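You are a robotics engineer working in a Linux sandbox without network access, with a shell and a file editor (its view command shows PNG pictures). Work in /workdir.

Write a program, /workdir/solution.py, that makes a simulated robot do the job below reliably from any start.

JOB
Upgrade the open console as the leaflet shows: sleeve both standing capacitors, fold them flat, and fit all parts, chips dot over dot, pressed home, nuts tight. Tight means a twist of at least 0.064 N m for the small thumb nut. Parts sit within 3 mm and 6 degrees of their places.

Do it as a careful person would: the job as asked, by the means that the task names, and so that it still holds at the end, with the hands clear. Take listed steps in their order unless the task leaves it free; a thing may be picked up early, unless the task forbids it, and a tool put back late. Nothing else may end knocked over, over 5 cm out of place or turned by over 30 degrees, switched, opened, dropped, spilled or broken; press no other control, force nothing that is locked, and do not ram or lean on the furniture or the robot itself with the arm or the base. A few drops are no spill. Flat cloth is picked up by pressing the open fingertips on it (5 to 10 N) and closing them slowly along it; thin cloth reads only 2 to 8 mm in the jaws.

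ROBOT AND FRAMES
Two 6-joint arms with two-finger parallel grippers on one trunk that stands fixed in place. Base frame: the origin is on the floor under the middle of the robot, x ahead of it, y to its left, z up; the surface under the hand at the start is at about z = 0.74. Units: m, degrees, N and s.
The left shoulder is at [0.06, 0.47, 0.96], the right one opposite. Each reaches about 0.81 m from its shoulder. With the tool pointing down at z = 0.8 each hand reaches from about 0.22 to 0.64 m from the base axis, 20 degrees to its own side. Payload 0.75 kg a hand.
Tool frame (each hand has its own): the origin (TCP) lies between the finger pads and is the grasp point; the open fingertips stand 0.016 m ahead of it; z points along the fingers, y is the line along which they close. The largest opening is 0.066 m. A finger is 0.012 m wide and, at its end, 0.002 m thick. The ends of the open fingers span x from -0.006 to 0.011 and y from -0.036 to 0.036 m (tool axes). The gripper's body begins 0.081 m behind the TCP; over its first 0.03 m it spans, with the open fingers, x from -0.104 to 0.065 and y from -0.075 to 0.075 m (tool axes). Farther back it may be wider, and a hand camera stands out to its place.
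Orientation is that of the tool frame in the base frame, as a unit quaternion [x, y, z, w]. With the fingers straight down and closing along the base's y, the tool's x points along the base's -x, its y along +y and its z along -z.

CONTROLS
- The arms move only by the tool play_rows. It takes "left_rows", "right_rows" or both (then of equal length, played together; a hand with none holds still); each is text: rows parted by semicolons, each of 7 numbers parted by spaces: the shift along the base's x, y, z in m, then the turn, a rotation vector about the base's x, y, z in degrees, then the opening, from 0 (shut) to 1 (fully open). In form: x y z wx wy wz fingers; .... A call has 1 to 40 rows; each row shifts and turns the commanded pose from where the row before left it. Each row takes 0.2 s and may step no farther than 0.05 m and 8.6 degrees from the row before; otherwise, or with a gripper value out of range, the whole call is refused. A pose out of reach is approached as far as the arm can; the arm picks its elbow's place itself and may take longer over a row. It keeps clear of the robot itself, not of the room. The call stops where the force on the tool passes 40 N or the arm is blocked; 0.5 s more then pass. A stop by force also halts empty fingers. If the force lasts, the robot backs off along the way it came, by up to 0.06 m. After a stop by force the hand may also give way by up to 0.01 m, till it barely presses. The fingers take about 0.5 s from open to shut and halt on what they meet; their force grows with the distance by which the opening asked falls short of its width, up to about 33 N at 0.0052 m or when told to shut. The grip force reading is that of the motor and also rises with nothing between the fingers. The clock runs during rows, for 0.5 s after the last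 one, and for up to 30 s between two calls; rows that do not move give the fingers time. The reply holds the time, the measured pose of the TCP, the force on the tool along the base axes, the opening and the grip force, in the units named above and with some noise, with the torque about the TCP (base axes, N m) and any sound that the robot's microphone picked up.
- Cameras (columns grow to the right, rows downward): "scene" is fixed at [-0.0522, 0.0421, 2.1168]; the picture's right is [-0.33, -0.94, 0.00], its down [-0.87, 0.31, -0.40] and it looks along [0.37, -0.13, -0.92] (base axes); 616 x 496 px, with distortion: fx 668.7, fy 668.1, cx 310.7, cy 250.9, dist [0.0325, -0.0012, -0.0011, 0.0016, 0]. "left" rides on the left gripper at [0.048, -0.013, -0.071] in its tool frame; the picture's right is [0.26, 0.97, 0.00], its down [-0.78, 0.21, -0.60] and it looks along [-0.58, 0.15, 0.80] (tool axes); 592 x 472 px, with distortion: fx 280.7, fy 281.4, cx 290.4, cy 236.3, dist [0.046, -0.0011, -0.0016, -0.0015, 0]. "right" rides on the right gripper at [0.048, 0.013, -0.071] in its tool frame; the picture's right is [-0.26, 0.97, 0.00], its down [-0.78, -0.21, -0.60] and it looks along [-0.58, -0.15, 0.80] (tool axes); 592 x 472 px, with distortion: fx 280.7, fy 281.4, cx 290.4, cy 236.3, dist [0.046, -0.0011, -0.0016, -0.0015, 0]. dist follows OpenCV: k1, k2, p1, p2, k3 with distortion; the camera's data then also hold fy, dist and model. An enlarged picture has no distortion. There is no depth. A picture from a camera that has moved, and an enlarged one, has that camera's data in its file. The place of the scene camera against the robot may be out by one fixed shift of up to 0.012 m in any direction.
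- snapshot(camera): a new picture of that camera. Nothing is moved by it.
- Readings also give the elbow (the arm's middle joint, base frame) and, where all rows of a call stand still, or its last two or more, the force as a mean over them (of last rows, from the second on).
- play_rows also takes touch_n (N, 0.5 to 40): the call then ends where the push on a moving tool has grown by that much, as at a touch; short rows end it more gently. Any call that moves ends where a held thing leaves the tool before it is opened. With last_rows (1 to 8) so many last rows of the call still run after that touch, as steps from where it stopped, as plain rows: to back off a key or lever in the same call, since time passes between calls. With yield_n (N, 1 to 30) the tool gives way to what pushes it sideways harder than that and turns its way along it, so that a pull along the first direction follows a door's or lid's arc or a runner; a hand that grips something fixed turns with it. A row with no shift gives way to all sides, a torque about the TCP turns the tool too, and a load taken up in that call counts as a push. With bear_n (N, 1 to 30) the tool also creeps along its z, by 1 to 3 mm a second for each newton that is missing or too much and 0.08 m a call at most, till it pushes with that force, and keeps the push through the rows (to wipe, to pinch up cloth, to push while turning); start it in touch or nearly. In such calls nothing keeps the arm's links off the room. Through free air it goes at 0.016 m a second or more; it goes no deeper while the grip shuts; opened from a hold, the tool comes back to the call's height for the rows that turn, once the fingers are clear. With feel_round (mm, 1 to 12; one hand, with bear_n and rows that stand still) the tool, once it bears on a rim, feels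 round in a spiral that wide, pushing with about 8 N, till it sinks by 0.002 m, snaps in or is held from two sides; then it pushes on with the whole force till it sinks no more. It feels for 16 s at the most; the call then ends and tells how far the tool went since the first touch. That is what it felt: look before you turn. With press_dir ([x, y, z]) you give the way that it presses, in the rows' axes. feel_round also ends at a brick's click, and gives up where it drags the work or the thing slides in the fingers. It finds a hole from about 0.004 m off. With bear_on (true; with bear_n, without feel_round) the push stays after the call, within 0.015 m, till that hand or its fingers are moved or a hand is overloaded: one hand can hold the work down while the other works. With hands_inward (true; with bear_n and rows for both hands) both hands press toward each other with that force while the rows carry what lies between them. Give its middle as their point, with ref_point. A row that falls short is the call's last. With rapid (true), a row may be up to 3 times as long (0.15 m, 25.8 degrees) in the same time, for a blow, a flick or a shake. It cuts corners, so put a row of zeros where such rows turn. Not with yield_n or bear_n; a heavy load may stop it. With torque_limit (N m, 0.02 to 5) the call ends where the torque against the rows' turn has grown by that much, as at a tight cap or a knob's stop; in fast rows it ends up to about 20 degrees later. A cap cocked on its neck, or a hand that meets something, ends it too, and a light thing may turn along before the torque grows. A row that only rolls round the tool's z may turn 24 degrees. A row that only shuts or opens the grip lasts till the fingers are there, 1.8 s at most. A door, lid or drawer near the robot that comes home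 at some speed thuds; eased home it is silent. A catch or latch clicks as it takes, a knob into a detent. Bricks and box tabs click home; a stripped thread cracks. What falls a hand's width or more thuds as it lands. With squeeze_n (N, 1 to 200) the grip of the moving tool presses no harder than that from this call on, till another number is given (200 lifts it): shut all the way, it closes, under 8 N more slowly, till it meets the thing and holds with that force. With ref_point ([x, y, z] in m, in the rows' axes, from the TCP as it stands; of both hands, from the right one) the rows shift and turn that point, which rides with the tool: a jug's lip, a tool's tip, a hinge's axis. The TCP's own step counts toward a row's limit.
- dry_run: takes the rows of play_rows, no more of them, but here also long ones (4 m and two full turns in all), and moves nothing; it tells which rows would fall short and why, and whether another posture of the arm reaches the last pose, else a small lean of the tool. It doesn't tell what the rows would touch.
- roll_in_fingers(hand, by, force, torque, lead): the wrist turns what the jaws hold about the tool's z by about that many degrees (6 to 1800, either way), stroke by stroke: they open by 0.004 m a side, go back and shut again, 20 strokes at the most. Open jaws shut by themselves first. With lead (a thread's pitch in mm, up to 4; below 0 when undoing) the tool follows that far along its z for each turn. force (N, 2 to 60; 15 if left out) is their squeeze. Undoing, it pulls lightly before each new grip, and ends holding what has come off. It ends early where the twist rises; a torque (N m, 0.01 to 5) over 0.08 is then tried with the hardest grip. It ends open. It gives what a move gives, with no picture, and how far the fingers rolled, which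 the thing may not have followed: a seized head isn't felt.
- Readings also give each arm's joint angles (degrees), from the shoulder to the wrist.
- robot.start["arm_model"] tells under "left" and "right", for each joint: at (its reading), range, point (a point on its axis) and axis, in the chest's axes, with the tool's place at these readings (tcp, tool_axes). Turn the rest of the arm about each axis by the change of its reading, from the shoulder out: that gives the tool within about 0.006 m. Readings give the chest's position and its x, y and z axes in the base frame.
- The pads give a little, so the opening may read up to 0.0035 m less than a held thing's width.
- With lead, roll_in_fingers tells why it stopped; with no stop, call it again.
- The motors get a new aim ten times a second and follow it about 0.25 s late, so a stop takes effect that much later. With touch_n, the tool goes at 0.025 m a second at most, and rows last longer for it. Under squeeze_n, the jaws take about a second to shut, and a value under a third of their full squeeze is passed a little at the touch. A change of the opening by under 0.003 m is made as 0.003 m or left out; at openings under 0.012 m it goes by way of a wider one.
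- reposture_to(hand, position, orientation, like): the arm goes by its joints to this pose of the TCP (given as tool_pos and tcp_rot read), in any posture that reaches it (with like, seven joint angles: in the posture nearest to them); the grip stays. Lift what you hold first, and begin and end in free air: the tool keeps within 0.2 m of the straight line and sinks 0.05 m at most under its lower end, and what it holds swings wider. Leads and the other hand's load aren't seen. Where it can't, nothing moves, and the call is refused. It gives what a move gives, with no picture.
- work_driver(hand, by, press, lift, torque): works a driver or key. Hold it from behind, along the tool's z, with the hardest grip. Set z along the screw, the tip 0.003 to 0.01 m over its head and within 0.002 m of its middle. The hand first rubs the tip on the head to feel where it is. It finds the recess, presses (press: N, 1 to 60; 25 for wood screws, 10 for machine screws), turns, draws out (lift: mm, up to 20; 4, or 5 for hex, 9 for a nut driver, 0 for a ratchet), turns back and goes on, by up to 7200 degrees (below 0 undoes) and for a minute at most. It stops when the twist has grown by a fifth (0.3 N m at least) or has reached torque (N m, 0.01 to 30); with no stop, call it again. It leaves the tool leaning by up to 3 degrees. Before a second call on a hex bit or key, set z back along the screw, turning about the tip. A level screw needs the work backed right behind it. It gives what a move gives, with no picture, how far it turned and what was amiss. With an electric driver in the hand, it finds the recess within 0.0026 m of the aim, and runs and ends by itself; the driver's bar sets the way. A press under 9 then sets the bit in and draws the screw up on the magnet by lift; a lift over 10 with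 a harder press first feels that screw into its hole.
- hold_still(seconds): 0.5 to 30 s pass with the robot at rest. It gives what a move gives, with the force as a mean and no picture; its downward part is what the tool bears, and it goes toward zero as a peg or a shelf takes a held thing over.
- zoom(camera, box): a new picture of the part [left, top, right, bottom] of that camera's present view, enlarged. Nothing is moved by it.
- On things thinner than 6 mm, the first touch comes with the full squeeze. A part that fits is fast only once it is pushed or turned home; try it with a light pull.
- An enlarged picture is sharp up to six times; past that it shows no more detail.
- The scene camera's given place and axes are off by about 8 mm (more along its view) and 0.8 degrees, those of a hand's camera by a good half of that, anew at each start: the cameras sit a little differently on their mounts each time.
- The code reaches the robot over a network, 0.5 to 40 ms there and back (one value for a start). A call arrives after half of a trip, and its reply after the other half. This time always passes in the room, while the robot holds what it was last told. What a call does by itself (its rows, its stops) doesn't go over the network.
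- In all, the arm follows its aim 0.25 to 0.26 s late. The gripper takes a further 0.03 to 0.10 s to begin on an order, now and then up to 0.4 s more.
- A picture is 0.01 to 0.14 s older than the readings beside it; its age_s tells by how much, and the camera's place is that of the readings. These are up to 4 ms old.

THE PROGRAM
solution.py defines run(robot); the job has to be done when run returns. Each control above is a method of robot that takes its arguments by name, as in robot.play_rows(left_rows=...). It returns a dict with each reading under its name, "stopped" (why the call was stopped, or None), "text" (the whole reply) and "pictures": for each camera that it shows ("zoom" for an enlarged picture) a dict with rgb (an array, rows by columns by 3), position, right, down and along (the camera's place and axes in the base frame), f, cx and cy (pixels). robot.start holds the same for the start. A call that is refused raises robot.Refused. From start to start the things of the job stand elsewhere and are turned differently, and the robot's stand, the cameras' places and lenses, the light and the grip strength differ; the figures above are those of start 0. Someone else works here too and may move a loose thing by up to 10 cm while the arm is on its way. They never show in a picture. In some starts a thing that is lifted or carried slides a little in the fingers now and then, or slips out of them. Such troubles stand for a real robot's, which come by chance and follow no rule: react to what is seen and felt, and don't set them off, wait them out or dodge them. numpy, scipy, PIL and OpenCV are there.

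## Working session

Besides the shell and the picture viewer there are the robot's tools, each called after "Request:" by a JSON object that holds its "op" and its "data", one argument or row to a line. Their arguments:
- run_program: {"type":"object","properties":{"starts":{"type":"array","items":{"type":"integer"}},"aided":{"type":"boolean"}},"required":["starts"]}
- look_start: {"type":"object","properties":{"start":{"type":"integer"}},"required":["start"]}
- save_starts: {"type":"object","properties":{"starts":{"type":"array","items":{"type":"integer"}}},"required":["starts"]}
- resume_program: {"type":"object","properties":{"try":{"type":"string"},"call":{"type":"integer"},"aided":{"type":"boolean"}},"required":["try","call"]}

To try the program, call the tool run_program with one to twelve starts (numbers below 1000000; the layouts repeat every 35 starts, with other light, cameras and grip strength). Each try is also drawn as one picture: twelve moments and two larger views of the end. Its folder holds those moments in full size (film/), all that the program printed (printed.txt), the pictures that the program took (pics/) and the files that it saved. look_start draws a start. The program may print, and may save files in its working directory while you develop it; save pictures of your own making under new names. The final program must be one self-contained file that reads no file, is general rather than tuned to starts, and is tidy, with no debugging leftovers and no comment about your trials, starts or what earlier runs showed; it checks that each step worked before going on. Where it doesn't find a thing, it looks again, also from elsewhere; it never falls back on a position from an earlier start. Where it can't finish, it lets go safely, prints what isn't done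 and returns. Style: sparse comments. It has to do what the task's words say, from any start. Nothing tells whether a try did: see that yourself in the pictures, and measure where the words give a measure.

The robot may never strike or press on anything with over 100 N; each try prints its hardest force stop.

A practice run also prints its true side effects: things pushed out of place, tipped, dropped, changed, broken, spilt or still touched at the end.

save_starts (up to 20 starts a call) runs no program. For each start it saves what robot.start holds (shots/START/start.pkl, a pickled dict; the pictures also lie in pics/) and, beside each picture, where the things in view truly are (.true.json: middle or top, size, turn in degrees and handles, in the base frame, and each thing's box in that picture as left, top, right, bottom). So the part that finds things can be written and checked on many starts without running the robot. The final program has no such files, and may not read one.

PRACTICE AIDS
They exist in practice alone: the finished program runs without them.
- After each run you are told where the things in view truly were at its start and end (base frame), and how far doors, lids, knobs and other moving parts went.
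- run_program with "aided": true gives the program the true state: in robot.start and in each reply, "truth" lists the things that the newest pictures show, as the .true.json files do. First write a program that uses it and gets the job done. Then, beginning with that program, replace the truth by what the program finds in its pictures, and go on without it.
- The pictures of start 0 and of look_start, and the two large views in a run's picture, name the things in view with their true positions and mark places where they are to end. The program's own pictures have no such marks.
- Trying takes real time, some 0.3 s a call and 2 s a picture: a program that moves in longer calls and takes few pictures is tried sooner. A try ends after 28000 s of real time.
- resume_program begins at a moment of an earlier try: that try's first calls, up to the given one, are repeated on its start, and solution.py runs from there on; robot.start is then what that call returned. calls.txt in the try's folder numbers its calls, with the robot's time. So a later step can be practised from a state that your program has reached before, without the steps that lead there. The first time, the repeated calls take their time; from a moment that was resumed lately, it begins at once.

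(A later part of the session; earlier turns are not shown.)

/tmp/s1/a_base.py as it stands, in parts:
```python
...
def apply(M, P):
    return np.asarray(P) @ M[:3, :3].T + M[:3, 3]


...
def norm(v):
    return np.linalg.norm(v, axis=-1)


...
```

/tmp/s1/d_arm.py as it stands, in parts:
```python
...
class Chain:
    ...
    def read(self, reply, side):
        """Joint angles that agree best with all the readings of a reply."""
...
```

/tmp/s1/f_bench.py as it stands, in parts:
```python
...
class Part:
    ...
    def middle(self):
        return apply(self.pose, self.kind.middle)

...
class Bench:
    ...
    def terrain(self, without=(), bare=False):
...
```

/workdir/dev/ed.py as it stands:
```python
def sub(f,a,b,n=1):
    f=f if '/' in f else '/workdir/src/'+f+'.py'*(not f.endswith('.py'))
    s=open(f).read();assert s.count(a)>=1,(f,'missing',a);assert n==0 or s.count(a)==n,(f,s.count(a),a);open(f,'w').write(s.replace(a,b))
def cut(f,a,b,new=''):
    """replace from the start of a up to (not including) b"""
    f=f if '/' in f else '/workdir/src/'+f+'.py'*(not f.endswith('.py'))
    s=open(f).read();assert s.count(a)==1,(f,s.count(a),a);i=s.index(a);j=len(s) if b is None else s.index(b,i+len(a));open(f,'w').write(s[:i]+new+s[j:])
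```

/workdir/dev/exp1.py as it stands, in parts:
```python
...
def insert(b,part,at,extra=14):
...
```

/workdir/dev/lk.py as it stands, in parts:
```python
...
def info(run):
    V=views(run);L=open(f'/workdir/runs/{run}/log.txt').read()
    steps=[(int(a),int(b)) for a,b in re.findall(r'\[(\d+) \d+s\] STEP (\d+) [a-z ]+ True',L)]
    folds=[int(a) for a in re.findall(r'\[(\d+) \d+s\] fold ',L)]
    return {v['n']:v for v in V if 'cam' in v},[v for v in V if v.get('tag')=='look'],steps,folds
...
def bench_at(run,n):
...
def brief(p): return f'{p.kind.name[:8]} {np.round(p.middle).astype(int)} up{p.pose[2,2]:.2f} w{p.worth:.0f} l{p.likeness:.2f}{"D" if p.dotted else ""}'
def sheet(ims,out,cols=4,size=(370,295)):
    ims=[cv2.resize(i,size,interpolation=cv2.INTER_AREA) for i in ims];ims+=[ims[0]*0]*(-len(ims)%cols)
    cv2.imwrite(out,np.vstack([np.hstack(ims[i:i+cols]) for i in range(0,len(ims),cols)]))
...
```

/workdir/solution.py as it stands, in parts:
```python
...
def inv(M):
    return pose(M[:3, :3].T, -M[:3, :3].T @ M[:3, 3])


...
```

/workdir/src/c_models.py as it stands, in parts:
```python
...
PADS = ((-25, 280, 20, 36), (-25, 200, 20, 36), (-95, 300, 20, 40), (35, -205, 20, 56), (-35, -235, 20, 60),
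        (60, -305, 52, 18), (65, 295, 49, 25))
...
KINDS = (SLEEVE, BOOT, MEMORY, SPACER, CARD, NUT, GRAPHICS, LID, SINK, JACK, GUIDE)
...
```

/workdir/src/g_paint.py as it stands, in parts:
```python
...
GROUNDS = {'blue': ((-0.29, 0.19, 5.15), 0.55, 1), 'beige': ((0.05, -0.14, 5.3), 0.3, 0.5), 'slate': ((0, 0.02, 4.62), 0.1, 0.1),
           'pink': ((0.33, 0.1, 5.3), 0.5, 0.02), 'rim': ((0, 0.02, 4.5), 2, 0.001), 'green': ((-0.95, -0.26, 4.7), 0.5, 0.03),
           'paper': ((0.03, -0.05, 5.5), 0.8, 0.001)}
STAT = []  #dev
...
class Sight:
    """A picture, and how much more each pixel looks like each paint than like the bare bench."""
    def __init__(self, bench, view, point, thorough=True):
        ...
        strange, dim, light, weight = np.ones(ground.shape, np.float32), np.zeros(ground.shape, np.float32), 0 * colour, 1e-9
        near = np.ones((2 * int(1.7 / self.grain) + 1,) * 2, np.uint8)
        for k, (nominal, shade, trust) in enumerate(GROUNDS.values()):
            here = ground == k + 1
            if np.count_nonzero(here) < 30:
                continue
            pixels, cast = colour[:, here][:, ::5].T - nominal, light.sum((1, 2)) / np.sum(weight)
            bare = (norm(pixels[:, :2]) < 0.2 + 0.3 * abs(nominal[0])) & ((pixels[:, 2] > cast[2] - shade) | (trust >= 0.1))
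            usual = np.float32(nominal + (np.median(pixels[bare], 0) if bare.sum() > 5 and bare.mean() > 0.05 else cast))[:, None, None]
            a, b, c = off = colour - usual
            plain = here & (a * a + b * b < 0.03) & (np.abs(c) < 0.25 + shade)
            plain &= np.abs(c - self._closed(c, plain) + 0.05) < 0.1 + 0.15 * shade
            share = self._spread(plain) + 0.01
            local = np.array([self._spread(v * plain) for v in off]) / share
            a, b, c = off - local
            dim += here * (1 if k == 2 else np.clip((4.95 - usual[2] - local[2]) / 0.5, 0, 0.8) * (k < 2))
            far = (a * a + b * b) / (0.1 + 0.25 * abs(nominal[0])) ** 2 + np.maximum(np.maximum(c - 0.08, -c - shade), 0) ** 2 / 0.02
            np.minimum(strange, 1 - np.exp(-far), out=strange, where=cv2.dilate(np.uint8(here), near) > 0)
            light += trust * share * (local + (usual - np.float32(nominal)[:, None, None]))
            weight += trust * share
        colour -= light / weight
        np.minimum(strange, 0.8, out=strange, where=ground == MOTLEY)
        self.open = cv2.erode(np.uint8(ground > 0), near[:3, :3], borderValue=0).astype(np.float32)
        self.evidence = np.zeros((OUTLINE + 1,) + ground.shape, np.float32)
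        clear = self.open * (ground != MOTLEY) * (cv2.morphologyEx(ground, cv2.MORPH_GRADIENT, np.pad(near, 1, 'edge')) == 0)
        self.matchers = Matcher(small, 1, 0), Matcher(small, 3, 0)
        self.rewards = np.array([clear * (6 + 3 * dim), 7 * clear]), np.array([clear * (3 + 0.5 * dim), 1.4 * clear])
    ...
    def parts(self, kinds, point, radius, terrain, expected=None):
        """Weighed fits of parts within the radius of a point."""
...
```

View /tmp/m.png

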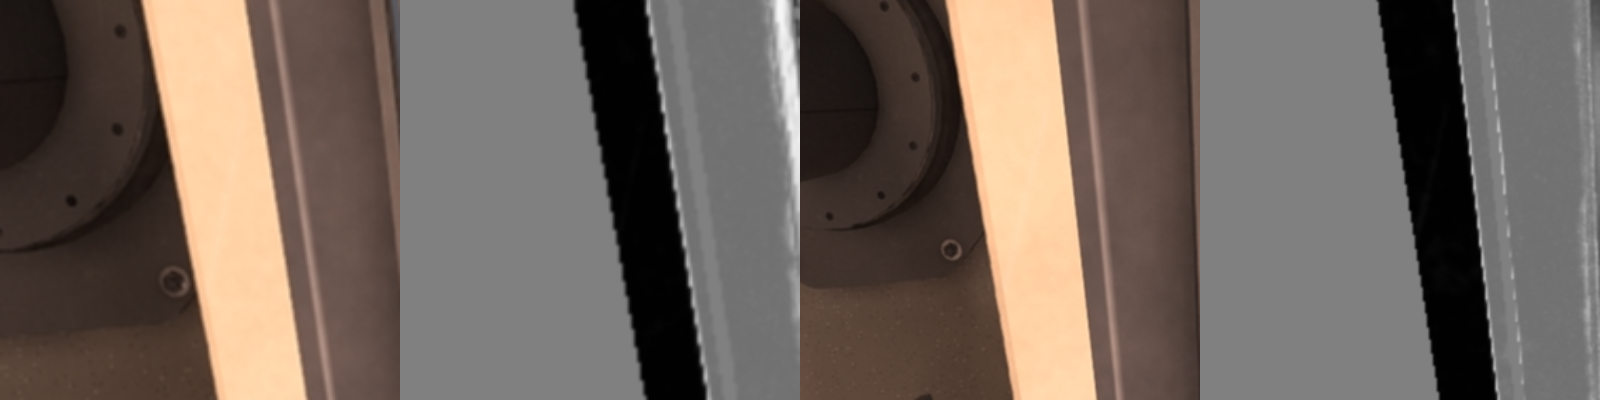

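```bash
cd /workdir; grep -A22 "survey" runs/015_start23/log.txt | grep -i "chip"; grep -l "30[0-9]\.[0-9]* *-7[01]\." runs/015*/log.txt; python3 - <<'EOF'
import sys; sys.path[:0]=['/workdir/dev','/workdir/src']
from lk import *
cams,looks,_,_=info('015_start23')
print([(l['seen'],np.round(l['point'][:2]).tolist()) for l in looks[:21]])
b,view,st=bench_at('015_start23',118);print(b.tray[:3,3],[np.round(apply(b.tray,[x,y,0])) for x,y,_,_ in PADS])
s=Sight(b,view,st['point'],False)
ev=cv2.resize(np.uint8(np.clip(128+127*s.evidence[1],0,255)),view.rgb.shape[1::-1])
ims=[view.rgb[...,::-1].copy(),cv2.cvtColor(ev,cv2.COLOR_GRAY2BGR)]
for run in ('015_start21','015_start15','015_start24'):
    cams,looks,_,_=info(run);l=min(looks[:21],key=lambda l:norm(apply(inv(l['tray']),l['point'])-[-137,0,0]))
    b,view,st=bench_at(run,l['seen']);s=Sight(b,view,st['point'],False);P=apply(b.tray,[-137,0,0])
    print(run,P,[brief(p) for p in s.parts(KINDS,st['point'],80,b.terrain(bare=True)) if norm(p.middle-P)<45])
    ev=cv2.resize(np.uint8(np.clip(128+127*s.evidence[1],0,255)),view.rgb.shape[1::-1])
    ims+=[view.rgb[...,::-1].copy(),cv2.cvtColor(ev,cv2.COLOR_GRAY2BGR)]
sheet(ims,'/tmp/m.png',4,(444,354))
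EOF
```

```text
    boot chip [438.53 217.49 748.67] up 1.00 worth 990 like 1.40 True 
    memory chip [393.2  337.75 743.9 ] up -1.00 worth 802 like 1.45 False 
    graphics chip [311.49  19.81 743.45] up 1.00 worth 305 like 0.58 True 
    memory chip [ 539.54 -238.16  756.85] up 1.00 worth 450 like 0.77 True 
[171 315s] plan graphics chip right stage  0.38 0.15 0.1 0.13 tip [0.  0.  3.8] z [ 0.  0. -1.] y [0. 1. 0.]
[175 334s] confirm graphics chip 0.57 [-0.24  0.48 -0.76 -0.31  0.33  0.24] own 477.76 0.92 [('boot chip', 376), ('boot chip', 376), ('memory chip', 635), ('memory chip', 279), ('graphics chip', 161), ('graphics chip', 215), ('graphics chip', 212), ('graphics chip', 212), ('jack block', 181)] True
[175 334s] TROUBLE the graphics chip does not lie as it seemed to
[178 341s] study graphics chip [311.49  19.81 745.  ] graphics chip [311.65  19.78 744.18] up 1.00 worth 397 like 0.71 True;
[178 341s] plan graphics chip left stage  0.36 0.13 0.1 0.13 tip [0.  0.  3.8] z [ 0.  0. -1.] y [-0. -1. -0.]
[182 360s] confirm graphics chip 0.5 [ 0.87  1.01 -0.57 -0.13 -0.33  0.14] own 396.39 0.81 [('memory chip', 659), ('memory chip', 98), ('memory chip', 382), ('memory chip', 382), ('graphics chip', 123), ('graphics chip', 118), ('graphics chip', 118)] True
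[182 360s] TROUBLE the graphics chip does not lie as it seemed to
runs/015_start21/log.txt
[(127, [636.0, -418.0]), (124, [506.0, -420.0]), (121, [376.0, -421.0]), (118, [375.0, -296.0]), (115, [505.0, -295.0]), (112, [635.0, -293.0]), (109, [633.0, -168.0]), (106, [503.0, -170.0]), (103, [373.0, -171.0]), (100, [372.0, -46.0]), (97, [502.0, -45.0]), (94, [632.0, -43.0]), (90, [630.0, 82.0]), (87, [500.0, 80.0]), (84, [370.0, 79.0]), (81, [369.0, 204.0]), (78, [499.0, 205.0]), (75, [629.0, 207.0]), (72, [627.0, 332.0]), (69, [497.0, 330.0]), (66, [367.0, 329.0])]
[501.74 -44.58 745.  ] [array([473., 235., 745.]), array([474., 155., 745.]), array([403., 254., 745.]), array([ 539., -249.,  745.]), array([ 470., -280.,  745.]), array([ 566., -349.,  745.]), array([563., 251., 745.])]
015_start21 [316.09 -48.92 745.  ] []
015_start15 [317.31 -50.58 745.  ] ['sleeve [279 -41 744] up0.00 w115 l0.60', 'memory c [276 -43 744] up1.00 w77 l0.15', 'memory c [276 -39 744] up-1.00 w135 l0.29', 'memory c [276 -39 744] up-1.00 w135 l0.29', 'memory c [275 -44 744] up-1.00 w153 l0.32', 'memory c [275 -44 744] up-1.00 w153 l0.32', 'spacer [324 -72 751] up1.00 w225 l1.56D', 'spacer [315 -76 751] up0.00 w51 l0.29', 'spacer [315 -58 751] up0.00 w58 l0.33', 'spacer [315 -46 751] up0.00 w63 l0.36', 'spacer [315 -58 751] up0.00 w58 l0.33', 'modulato [315 -60 772] up0.05 w127 l0.29', 'modulato [314 -36 772] up-0.00 w118 l0.26', 'modulato [314 -46 760] up0.01 w117 l0.16']
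015_start24 [315.73 -47.44 745.  ] ['sleeve [283 -36 744] up-0.00 w230 l1.08', 'sleeve [283 -36 744] up-0.00 w230 l1.08', 'memory c [279 -39 744] up1.00 w101 l0.21', 'memory c [279 -38 744] up-1.00 w181 l0.40', 'memory c [279 -38 744] up-1.00 w181 l0.40', 'spacer [317 -72 751] up0.00 w54 l0.31', 'boot chi [280 -40 744] up-1.00 w136 l0.25', 'memory c [272 -41 748] up0.07 w131 l0.47']
```

View /tmp/m.png

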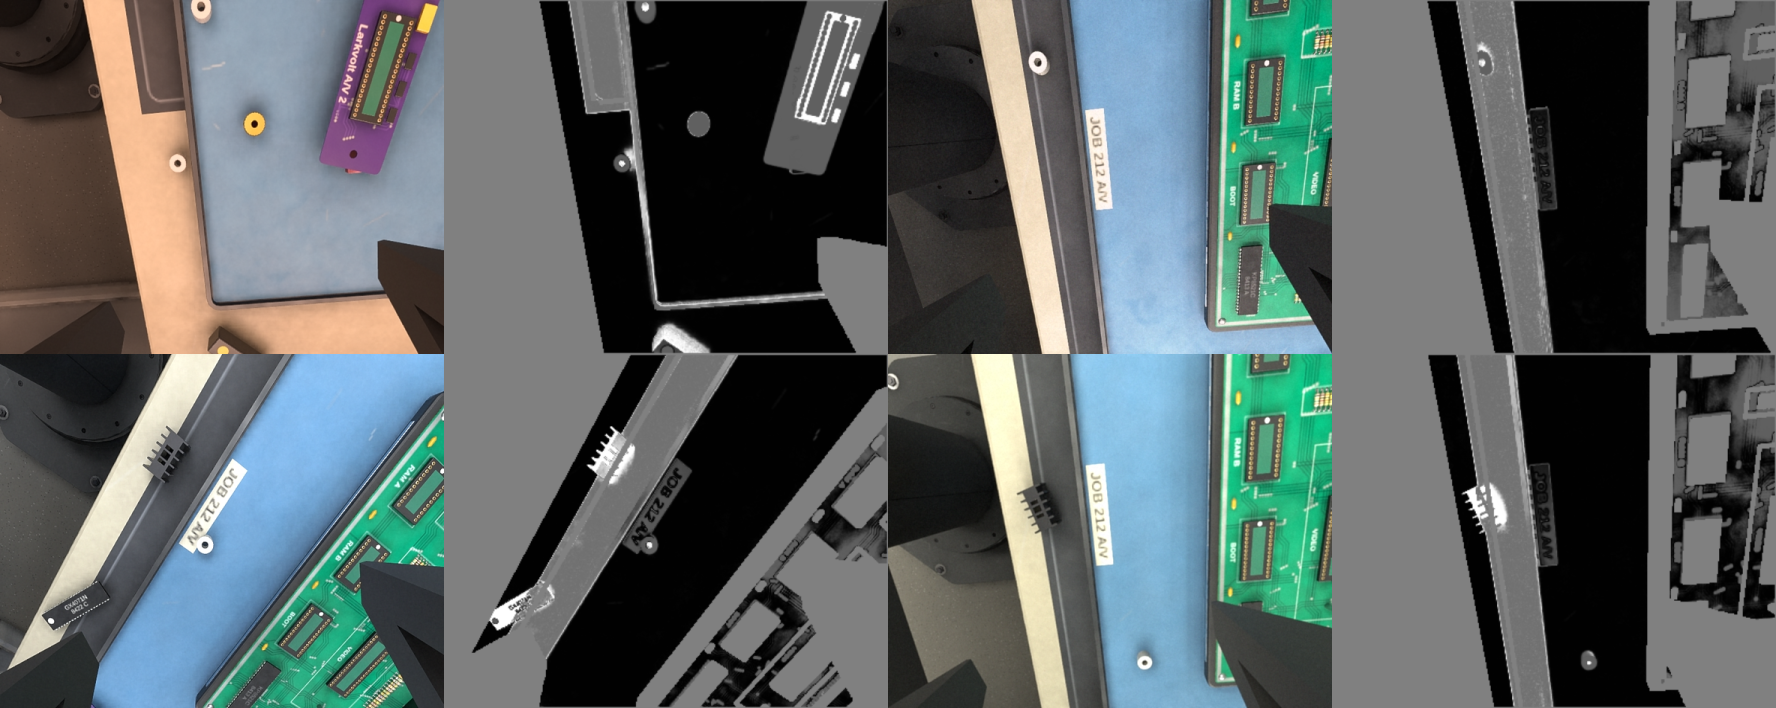

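```bash
cd /workdir; sed -i "s/'paper': ((0.03, -0.05, 5.5), 0.8, 0.001)/'paper': ((0.03, -0.05, 5.5), 0.25, 0.001)/" src/g_paint.py; python3 - <<'EOF'
import sys; sys.path[:0]=['/workdir/dev','/workdir/src']
from lk import *
ims=[]
for n in (115,106):
    b,view,st=bench_at('015_start23',n)
    s=Sight(b,view,st['point'],False)
    print(n,[brief(p) for p in s.parts(KINDS,st['point'],80,b.terrain(bare=True)) if norm(p.middle[:2]-[539,-249])<30])
ev=cv2.resize(np.uint8(np.clip(128+127*s.evidence[1],0,255)),view.rgb.shape[1::-1])
ims=[view.rgb[...,::-1].copy(),cv2.cvtColor(ev,cv2.COLOR_GRAY2BGR)]
for run in ('015_start21','015_start15','015_start24'):
    cams,looks,_,_=info(run);l=min(looks[:21],key=lambda l:norm(apply(inv(l['tray']),l['point'])-[-137,0,0]))
    b,view,st=bench_at(run,l['seen']);s=Sight(b,view,st['point'],False);P=apply(b.tray,[-137,0,0])
    print(run,P,[brief(p) for p in s.parts(KINDS,st['point'],80,b.terrain(bare=True)) if norm(p.middle[0]-P[0:1])<20 and norm(p.middle-P)<45])
    ev=cv2.resize(np.uint8(np.clip(128+127*s.evidence[1],0,255)),view.rgb.shape[1::-1])
    ims+=[view.rgb[...,::-1].copy(),cv2.cvtColor(ev,cv2.COLOR_GRAY2BGR)]
sheet(ims,'/tmp/m.png',4,(444,354))
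EOF
```

```text
115 ['boot chi [ 539 -249  757] up-1.00 w457 l0.64', 'boot chi [ 539 -249  757] up-1.00 w457 l0.64', 'memory c [ 538 -259  757] up1.00 w301 l0.46', 'memory c [ 539 -238  757] up-1.00 w450 l0.71', 'memory c [ 539 -238  757] up-1.00 w450 l0.71', 'graphics [ 538 -249  756] up1.00 w479 l0.45', 'graphics [ 538 -249  756] up1.00 w1211 l1.14D', 'graphics [ 539 -249  757] up-1.00 w828 l0.83', 'graphics [ 539 -249  757] up-1.00 w828 l0.83', 'memory c [ 538 -239  756] up1.00 w768 l1.14D']
106 ['memory c [ 540 -238  757] up1.00 w441 l0.76D', 'graphics [ 540 -248  757] up1.00 w564 l0.62D']
015_start21 [316.09 -48.92 745.  ] []
015_start15 [317.31 -50.58 745.  ] ['spacer [324 -72 751] up1.00 w223 l1.55D', 'spacer [324 -72 751] up1.00 w220 l1.50D', 'spacer [315 -46 751] up0.00 w63 l0.36', 'spacer [315 -58 751] up0.00 w56 l0.32', 'spacer [315 -76 751] up0.00 w46 l0.26', 'spacer [315 -24 751] up0.00 w59 l0.32', 'spacer [315 -46 751] up0.00 w62 l0.36', 'modulato [314 -59 772] up0.01 w55 l0.12', 'modulato [314 -36 772] up-0.00 w122 l0.27', 'modulato [314 -46 760] up0.01 w117 l0.16']
015_start24 [315.73 -47.44 745.  ] ['spacer [317 -72 751] up0.00 w60 l0.34', 'spacer [317 -72 751] up-0.01 w49 l0.28', 'spacer [317 -55 751] up0.01 w35 l0.20']
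```

View /tmp/m.png

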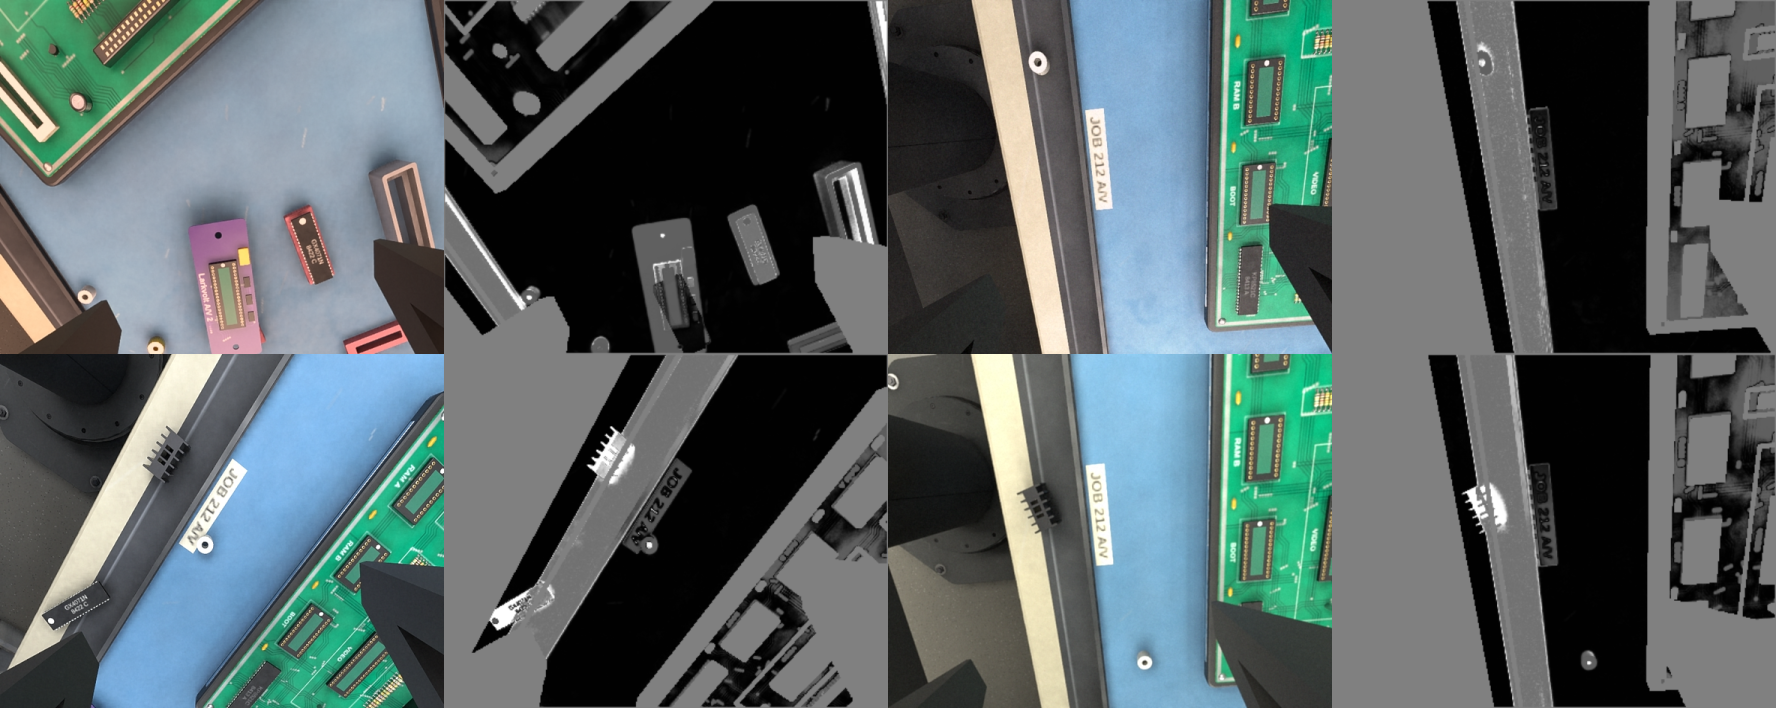

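```bash
cd /workdir; rm -rf /tmp/s1; cp -r src /tmp/s1; python3 - <<'EOF'
p='/tmp/s1/g_paint.py';t=open(p).read()
t=t.replace("            light += trust","            print(k,usual.ravel(),cast,bare.mean(),plain.sum()/here.sum(),np.median(local[:,here],1),np.percentile(colour[:,here],[10,50,90],1).T.round(2).tolist(),np.median(strange[here]))\n            light += trust")
open(p,'w').write(t)
EOF
python3 - <<'EOF'
import sys; sys.path[:0]=['/workdir/dev','/tmp/s1']
import h_plan
from lk import *
for run in ('015_start21','015_start15'):
    cams,looks,_,_=info(run);l=min(looks[:21],key=lambda l:norm(apply(inv(l['tray']),l['point'])-[-137,0,0]))
    b,view,st=bench_at(run,l['seen']);s=Sight(b,view,st['point'],False)
EOF
```

```text
0 [-0.22  0.17  5.25] [0. 0. 0.] 1.0 0.9992727272727273 [ 0.    0.   -0.01] [[-0.26, -0.22, -0.18], [0.13, 0.17, 0.19], [5.08, 5.25, 5.36]] 0.004749477
1 [ 0.08 -0.13  5.45] [ 0.07 -0.03  0.09] 1.0 0.9920240585774058 [ 0. -0.  0.] [[0.07, 0.08, 0.09], [-0.14, -0.13, -0.1], [5.41, 5.45, 5.51]] 0.005218178
2 [0.04 0.01 4.63] [ 0.06 -0.02  0.09] 0.9987551867219917 0.8317423424919067 [ 0.    0.   -0.02] [[0.02, 0.04, 0.06], [-0.02, 0.01, 0.03], [4.46, 4.63, 4.74]] 0.040372014
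4 [0.03 0.01 4.76] [ 0.06 -0.02  0.09] 0.9379432624113475 0.0 [0. 0. 0.] [[-0.13, 0.03, 0.05], [-0.02, 0.01, 0.13], [4.47, 4.77, 5.08]] 0.12505496
5 [-1.02 -0.28  4.87] [ 0.06 -0.02  0.09] 0.6045016077170418 0.06811272217025258 [-0.01 -0.   -0.01] [[-1.97, -1.23, -0.55], [-0.32, -0.29, -0.21], [4.66, 4.83, 5.09]] 0.76311994
6 [ 0.04 -0.04  5.55] [ 0.06 -0.02  0.09] 0.674937965260546 0.22950819672131148 [ 0.01 -0.02 -0.19] [[-0.16, 0.03, 0.08], [-0.09, -0.04, 0.14], [5.19, 5.5, 5.57]] 0.35495424
0 [-0.32  0.23  5.21] [0. 0. 0.] 0.9970720995486153 0.9901420135669319 [-0.   -0.   -0.02] [[-0.34, -0.32, -0.3], [0.22, 0.23, 0.23], [5.02, 5.21, 5.32]] 0.0028823912
1 [ 0.02 -0.09  5.47] [-0.03  0.04  0.04] 0.9993838570548367 0.8314232902033272 [ 0.    0.   -0.01] [[0.0, 0.02, 0.03], [-0.1, -0.09, 0.0], [4.76, 5.47, 5.53]] 0.0032454133
2 [-0.03  0.05  4.6 ] [-0.03  0.04  0.05] 1.0 0.7429033002538656 [ 0.   -0.   -0.03] [[-0.04, -0.03, -0.01], [0.04, 0.05, 0.07], [4.37, 4.59, 4.76]] 0.01585871
4 [-0.02  0.04  4.76] [-0.03  0.04  0.05] 0.8326923076923077 0.0 [0. 0. 0.] [[-0.2, -0.03, -0.01], [0.03, 0.04, 0.18], [4.55, 4.81, 5.03]] 0.29483676
5 [-1.16 -0.26  4.8 ] [-0.03  0.04  0.05] 0.6854219948849105 0.32699897675778394 [-0.03 -0.   -0.01] [[-1.65, -1.21, -0.6], [-0.28, -0.26, -0.16], [4.62, 4.8, 4.96]] 0.29694593
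6 [ 0.   -0.04  5.56] [-0.03  0.04  0.05] 0.6908212560386473 0.14852443154329947 [-0.   -0.   -0.26] [[-0.25, 0.0, 0.01], [-0.06, -0.03, 0.19], [5.13, 5.51, 5.59]] 0.70366955
```

```bash
cd /workdir; python3 - <<'EOF'
import sys; sys.path.insert(0,'/workdir/dev')
from ed import *
sub('g_paint',"'paper': ((0.03, -0.05, 5.5), 0.25, 0.001)","'paper': ((0.03, -0.05, 5.5), 0.5, 0)")
sub('g_paint',"'rim': ((0, 0.02, 4.5), 2, 0.001)","'rim': ((0, 0.02, 4.5), 2, 0)")
sub('g_paint',"plain = here & (a * a + b * b < 0.03) & (np.abs(c) < 0.25 + shade)","plain = here & (a * a + b * b < 0.03) & (np.abs(c) < 0.25 + shade) & (trust > 0)")
sub('g_paint',"bare.mean() > 0.05 else cast","bare.mean() > 0.05 else cast")
EOF
python3 - <<'EOF'
import sys; sys.path[:0]=['/workdir/dev','/workdir/src']
from lk import *
for run in ('015_start21','015_start15','015_start24','015_start23','015_start1'):
    cams,looks,_,_=info(run);l=min(looks[:21],key=lambda l:norm(apply(inv(l['tray']),l['point'])-[-137,0,0]))
    b,view,st=bench_at(run,l['seen']);s=Sight(b,view,st['point'],False);P=apply(b.tray,[-137,0,0])
    print(run,P,[brief(p) for p in s.parts(KINDS,st['point'],80,b.terrain(bare=True)) if norm(p.middle[0]-P[0:1])<20 and norm(p.middle-P)<45])
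EOF
export OMP_NUM_THREADS=1 OPENBLAS_NUM_THREADS=1; rm -rf /tmp/s2; cp -r src /tmp/s2; R="015_start21 015_start23 015_start20 015_start24 015_start15 015_start1 015_start3 015_start10 015_start16 015_start18 014_start11 014_start12 014_start17 014_start19 014_start9 014_start4"; (SRC=/tmp/s2 nohup python3 dev/t64.py v1 1 2 $R > /tmp/b1.txt 2>&1 &) ; (SRC=/tmp/s2 nohup python3 dev/t64.py v1 0 2 $R > /tmp/b0.txt 2>&1 &)
```

```text
015_start21 [316.09 -48.92 745.  ] []
015_start15 [317.31 -50.58 745.  ] ['spacer [324 -72 751] up1.00 w186 l1.29D']
015_start24 [315.73 -47.44 745.  ] []
015_start23 [364.75 -46.29 745.  ] []
015_start1 [316.63 -48.06 745.  ] []
```

```bash
cd /workdir; grep -n "drag\|console [0-9]" runs/015_start23/log.txt | head -20; echo; grep -n "drag\|console [0-9]" runs/015_start3/log.txt | head -24; echo; grep "stroke" runs/015_start23/log.txt | cut -c1-150; grep "stroke" runs/015_start10/log.txt | cut -c1-150
```

```text
59:[209 416s] console 0.8 999.6 [ 0.28  0.26 -0.91  0.04 -0.4  -0.56]
65:[215 424s] drag [-26. -22.   0.] 19.7 [0.16 0.1  0.33]
66:[217 427s] dragged [-20.32 -27.99   2.24] [22.8 19.5 -8.5]
67:[222 432s] console 0.54 990.38 [ 0.27  2.16 -0.75 -0.17  0.89 -5.09]
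81:[246 484s] console 0.71 271.24 [-4.05  0.24  0.99 -0.17 -0.44 -0.1 ]
83:[250 486s] console 0.69 262.53 [-0.06 -0.04  0.47 -0.17 -0.33  0.03]
108:[276 517s] console 0.62 411.86 [ 0.08 -0.25  0.52  0.13 -0.35 -0.11]
110:[281 522s] console 0.64 281.97 [ 0.57 -0.29  0.5  -0.08 -0.24  0.2 ]
126:[304 571s] console 0.58 414.59 [-0.01 -0.23  0.11  0.06 -0.16 -0.15]
128:[308 574s] console 0.61 489.2 [ 0.1   0.22  0.05 -0.04 -0.17  0.21]
148:[329 592s] console 0.61 515.5 [-0.23 -0.08 -0.17 -0.13 -0.18 -0.12]
150:[334 598s] console 0.6 449.38 [ 0.19  0.14  0.75  0.08 -0.25  0.11]
153:[338 609s] console 0.78 484.58 [-0.05  1.12  0.2   0.   -0.43  0.1 ]
157:[346 621s] console 0.73 445.55 [ 0.19 -0.03  0.83  0.01 -0.41 -0.12]
159:[349 624s] console 0.78 691.91 [ 0.52 -0.19  0.04  0.11 -0.33  0.03]
163:[357 636s] console 0.77 624.42 [-0.08 -0.14  0.44  0.14 -0.26  0.01]
178:[380 676s] console 0.78 484.98 [ 0.33 -0.59 -0.13 -0.01 -0.03  0.01]
180:[384 679s] console 0.79 454.11 [ 0.02  0.   -0.04  0.   -0.01 -0.03]
214:[437 768s] console 0.73 373.58 [-0.65  0.55 -0.06  0.25  0.04 -0.04]
216:[441 771s] console 0.71 390.88 [0.29 0.03 0.19 0.08 0.   0.05]

38:[130 211s] console 0.81 752.17 [ 0.09  0.18  0.02 -0.13  0.17 -0.04]
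44:[136 218s] drag [-18.   6.   0.] 19.8 [0.37 0.84 0.85]
45:[138 221s] dragged [-14.78  -1.3    0.55] [18.9  4.9 -5.5]
46:[143 226s] console 0.82 767.02 [ 0.51  0.87 -0.27 -0.06  0.19 -2.07]
47:[146 229s] console 0.81 785.23 [ 0.18 -0.21  0.31 -0.12  0.07 -0.03]
51:[150 234s] drag [-4.35  7.73  0.  ] 19.8 [-0.06  0.17 -0.59]
52:[152 236s] dragged [ 0.03  0.09 -0.4 ] [-13.2 -18.9   4.1]
53:[157 242s] console 0.8 807.23 [ 0.17 -0.   -0.41 -0.13  0.12 -0.04]
54:[160 244s] console 0.8 789.4 [ 0.04 -0.18  0.31 -0.1   0.12 -0.02]
60:[166 251s] drag [-4.18  7.92  0.  ] 19.8 [0.66 0.6  0.65]
61:[168 254s] dragged [0.73 0.7  0.67] [-18.1 -22.2   5.2]
62:[173 258s] console 0.8 789.83 [ 0.57 -0.43 -0.2  -0.1   0.06  0.07]
63:[176 260s] console 0.8 785.58 [-0.18  0.12  0.07 -0.14  0.19 -0.09]
67:[180 265s] drag [-4.18  7.83  0.  ] 19.8 [ 0.12  0.52 -0.74]
68:[182 268s] dragged [ 0.09  0.47 -0.79] [-14.1 -19.4   4.9]
69:[187 273s] console 0.8 794.08 [ 0.3  -0.04 -0.14 -0.01  0.08  0.05]
70:[190 275s] console 0.8 780.78 [ 0.24 -0.31 -0.05 -0.13  0.15 -0.05]
74:[194 280s] drag [-4.43  7.5   0.  ] 19.8 [-0.06 -1.18 -0.96]
75:[196 283s] dragged [-0.03 -1.02 -0.85] [-14.8 -22.    5.5]
76:[201 288s] console 0.8 798.38 [-0.9  -0.07 -0.17 -0.1   0.07 -0.15]
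77:[204 290s] console 0.79 780.61 [-0.15  0.03 -0.09 -0.09  0.13 -0.  ]
81:[208 295s] drag [-3.64  7.66  0.  ] 19.8 [ 0.04 -0.49 -0.61]
82:[210 297s] dragged [ 0.25 -0.21 -0.75] [-19.3 -23.9   6.9]
83:[215 303s] console 0.8 803.4 [-0.48 -0.37 -0.26 -0.12  0.14  0.02]

[1023 1883s] stroke 0.0 [ 1.07 -0.46  6.11] 14.4 drift [ 5.76 -0.48  0.52]
[1031 1898s] stroke 300.0 [ 1.22 -0.66  5.48] 14.4 drift [ 4.59 -1.55  0.26]
[1038 1911s] stroke 600.0 [ 2.55 -0.53  5.07] 14.4 drift [ 4.31 -2.7   0.32]
[1046 1925s] stroke 900.0 [ 2.95 -0.37  3.64] 14.4 drift [ 3.27 -5.45  0.37]
[1053 1938s] stroke 1200.0 [ 2.21 -0.21  4.09] 14.4 drift [ 2.07 -7.98  0.21]
[1062 1953s] stroke 1500.0 [-0.35 -0.57  5.07] 14.2 drift [ 1.9  -8.62  0.21]
[1095 2003s] stroke 1800.0 [ 2.18 -0.26  3.64] 14.2 drift [ 1.57 -9.43  0.43]
[1145 2084s] stroke 0.0 [3.23 1.08 1.2 ] 13.7 drift [ 0.83 -4.33  0.48]
[1152 2098s] stroke 300.0 [1.53 0.33 3.8 ] 13.7 drift [-0.1  -1.49  0.4 ]
[1159 2111s] stroke 600.0 [1.11 0.47 4.67] 13.9 drift [-0.42 -1.66  0.4 ]
[1166 2124s] stroke 900.0 [1.47 0.46 4.03] 13.0 drift [-0.56 -1.63  0.59]
[1173 2138s] stroke 1200.0 [0.34 0.05 4.72] 13.7 drift [-1.17 -1.97  0.42]
[1180 2151s] stroke 1500.0 [1.58 0.47 4.55] 13.2 drift [-1.09 -1.84  0.34]
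[1211 2199s] stroke 1800.0 [0.5  0.22 3.32] 13.2 drift [-1.36 -1.57  0.56]
[740 1089s] stroke 0.0 [-0.55 -1.13  2.87] 14.3 drift [-0.75  0.49 -0.11]
[747 1102s] stroke 300.0 [-0.75 -0.79  3.46] 14.1 drift [-0.56  1.42 -0.04]
[754 1115s] stroke 600.0 [ 0.03 -2.11  4.42] 14.3 drift [-1.88  0.36 -0.01]
[761 1128s] stroke 900.0 [ 0.94 -3.05  4.39] 14.5 drift [-2.4   0.28  0.1 ]
[768 1140s] stroke 1200.0 [ 0.59 -2.69  3.59] 14.3 drift [-2.5  -0.25  0.21]
[775 1153s] stroke 1500.0 [-0.02 -2.77  1.97] 13.8 drift [-2.79 -0.58  0.01]
[810 1204s] stroke 1800.0 [ 0.59 -1.78  3.17] 13.9 drift [-3.55 -2.44 -0.11]
[867 1290s] stroke 0.0 [ 0.2  -0.65  2.66] 13.8 drift [-3.93 -3.38 -0.08]
[875 1303s] stroke 300.0 [ 0.24 -2.02  3.97] 13.4 drift [-1.87 -3.3   0.04]
[883 1317s] stroke 600.0 [ 0.48 -1.73  2.21] 13.8 drift [ 0.48 -2.11 -0.08]
[890 1331s] stroke 900.0 [ 0.33 -1.14  4.9 ] 13.4 drift [-0.28 -2.16  0.15]
[897 1344s] stroke 1200.0 [ 0.14 -0.84  5.36] 13.8 drift [-0.36 -2.16  0.04]
[904 1356s] stroke 1500.0 [ 0.29 -1.55  4.66] 13.3 drift [-1.23 -2.64  0.04]
[935 1403s] stroke 1800.0 [ 0.63 -2.17  2.5 ] 13.3 drift [-0.96 -2.95  0.23]
```

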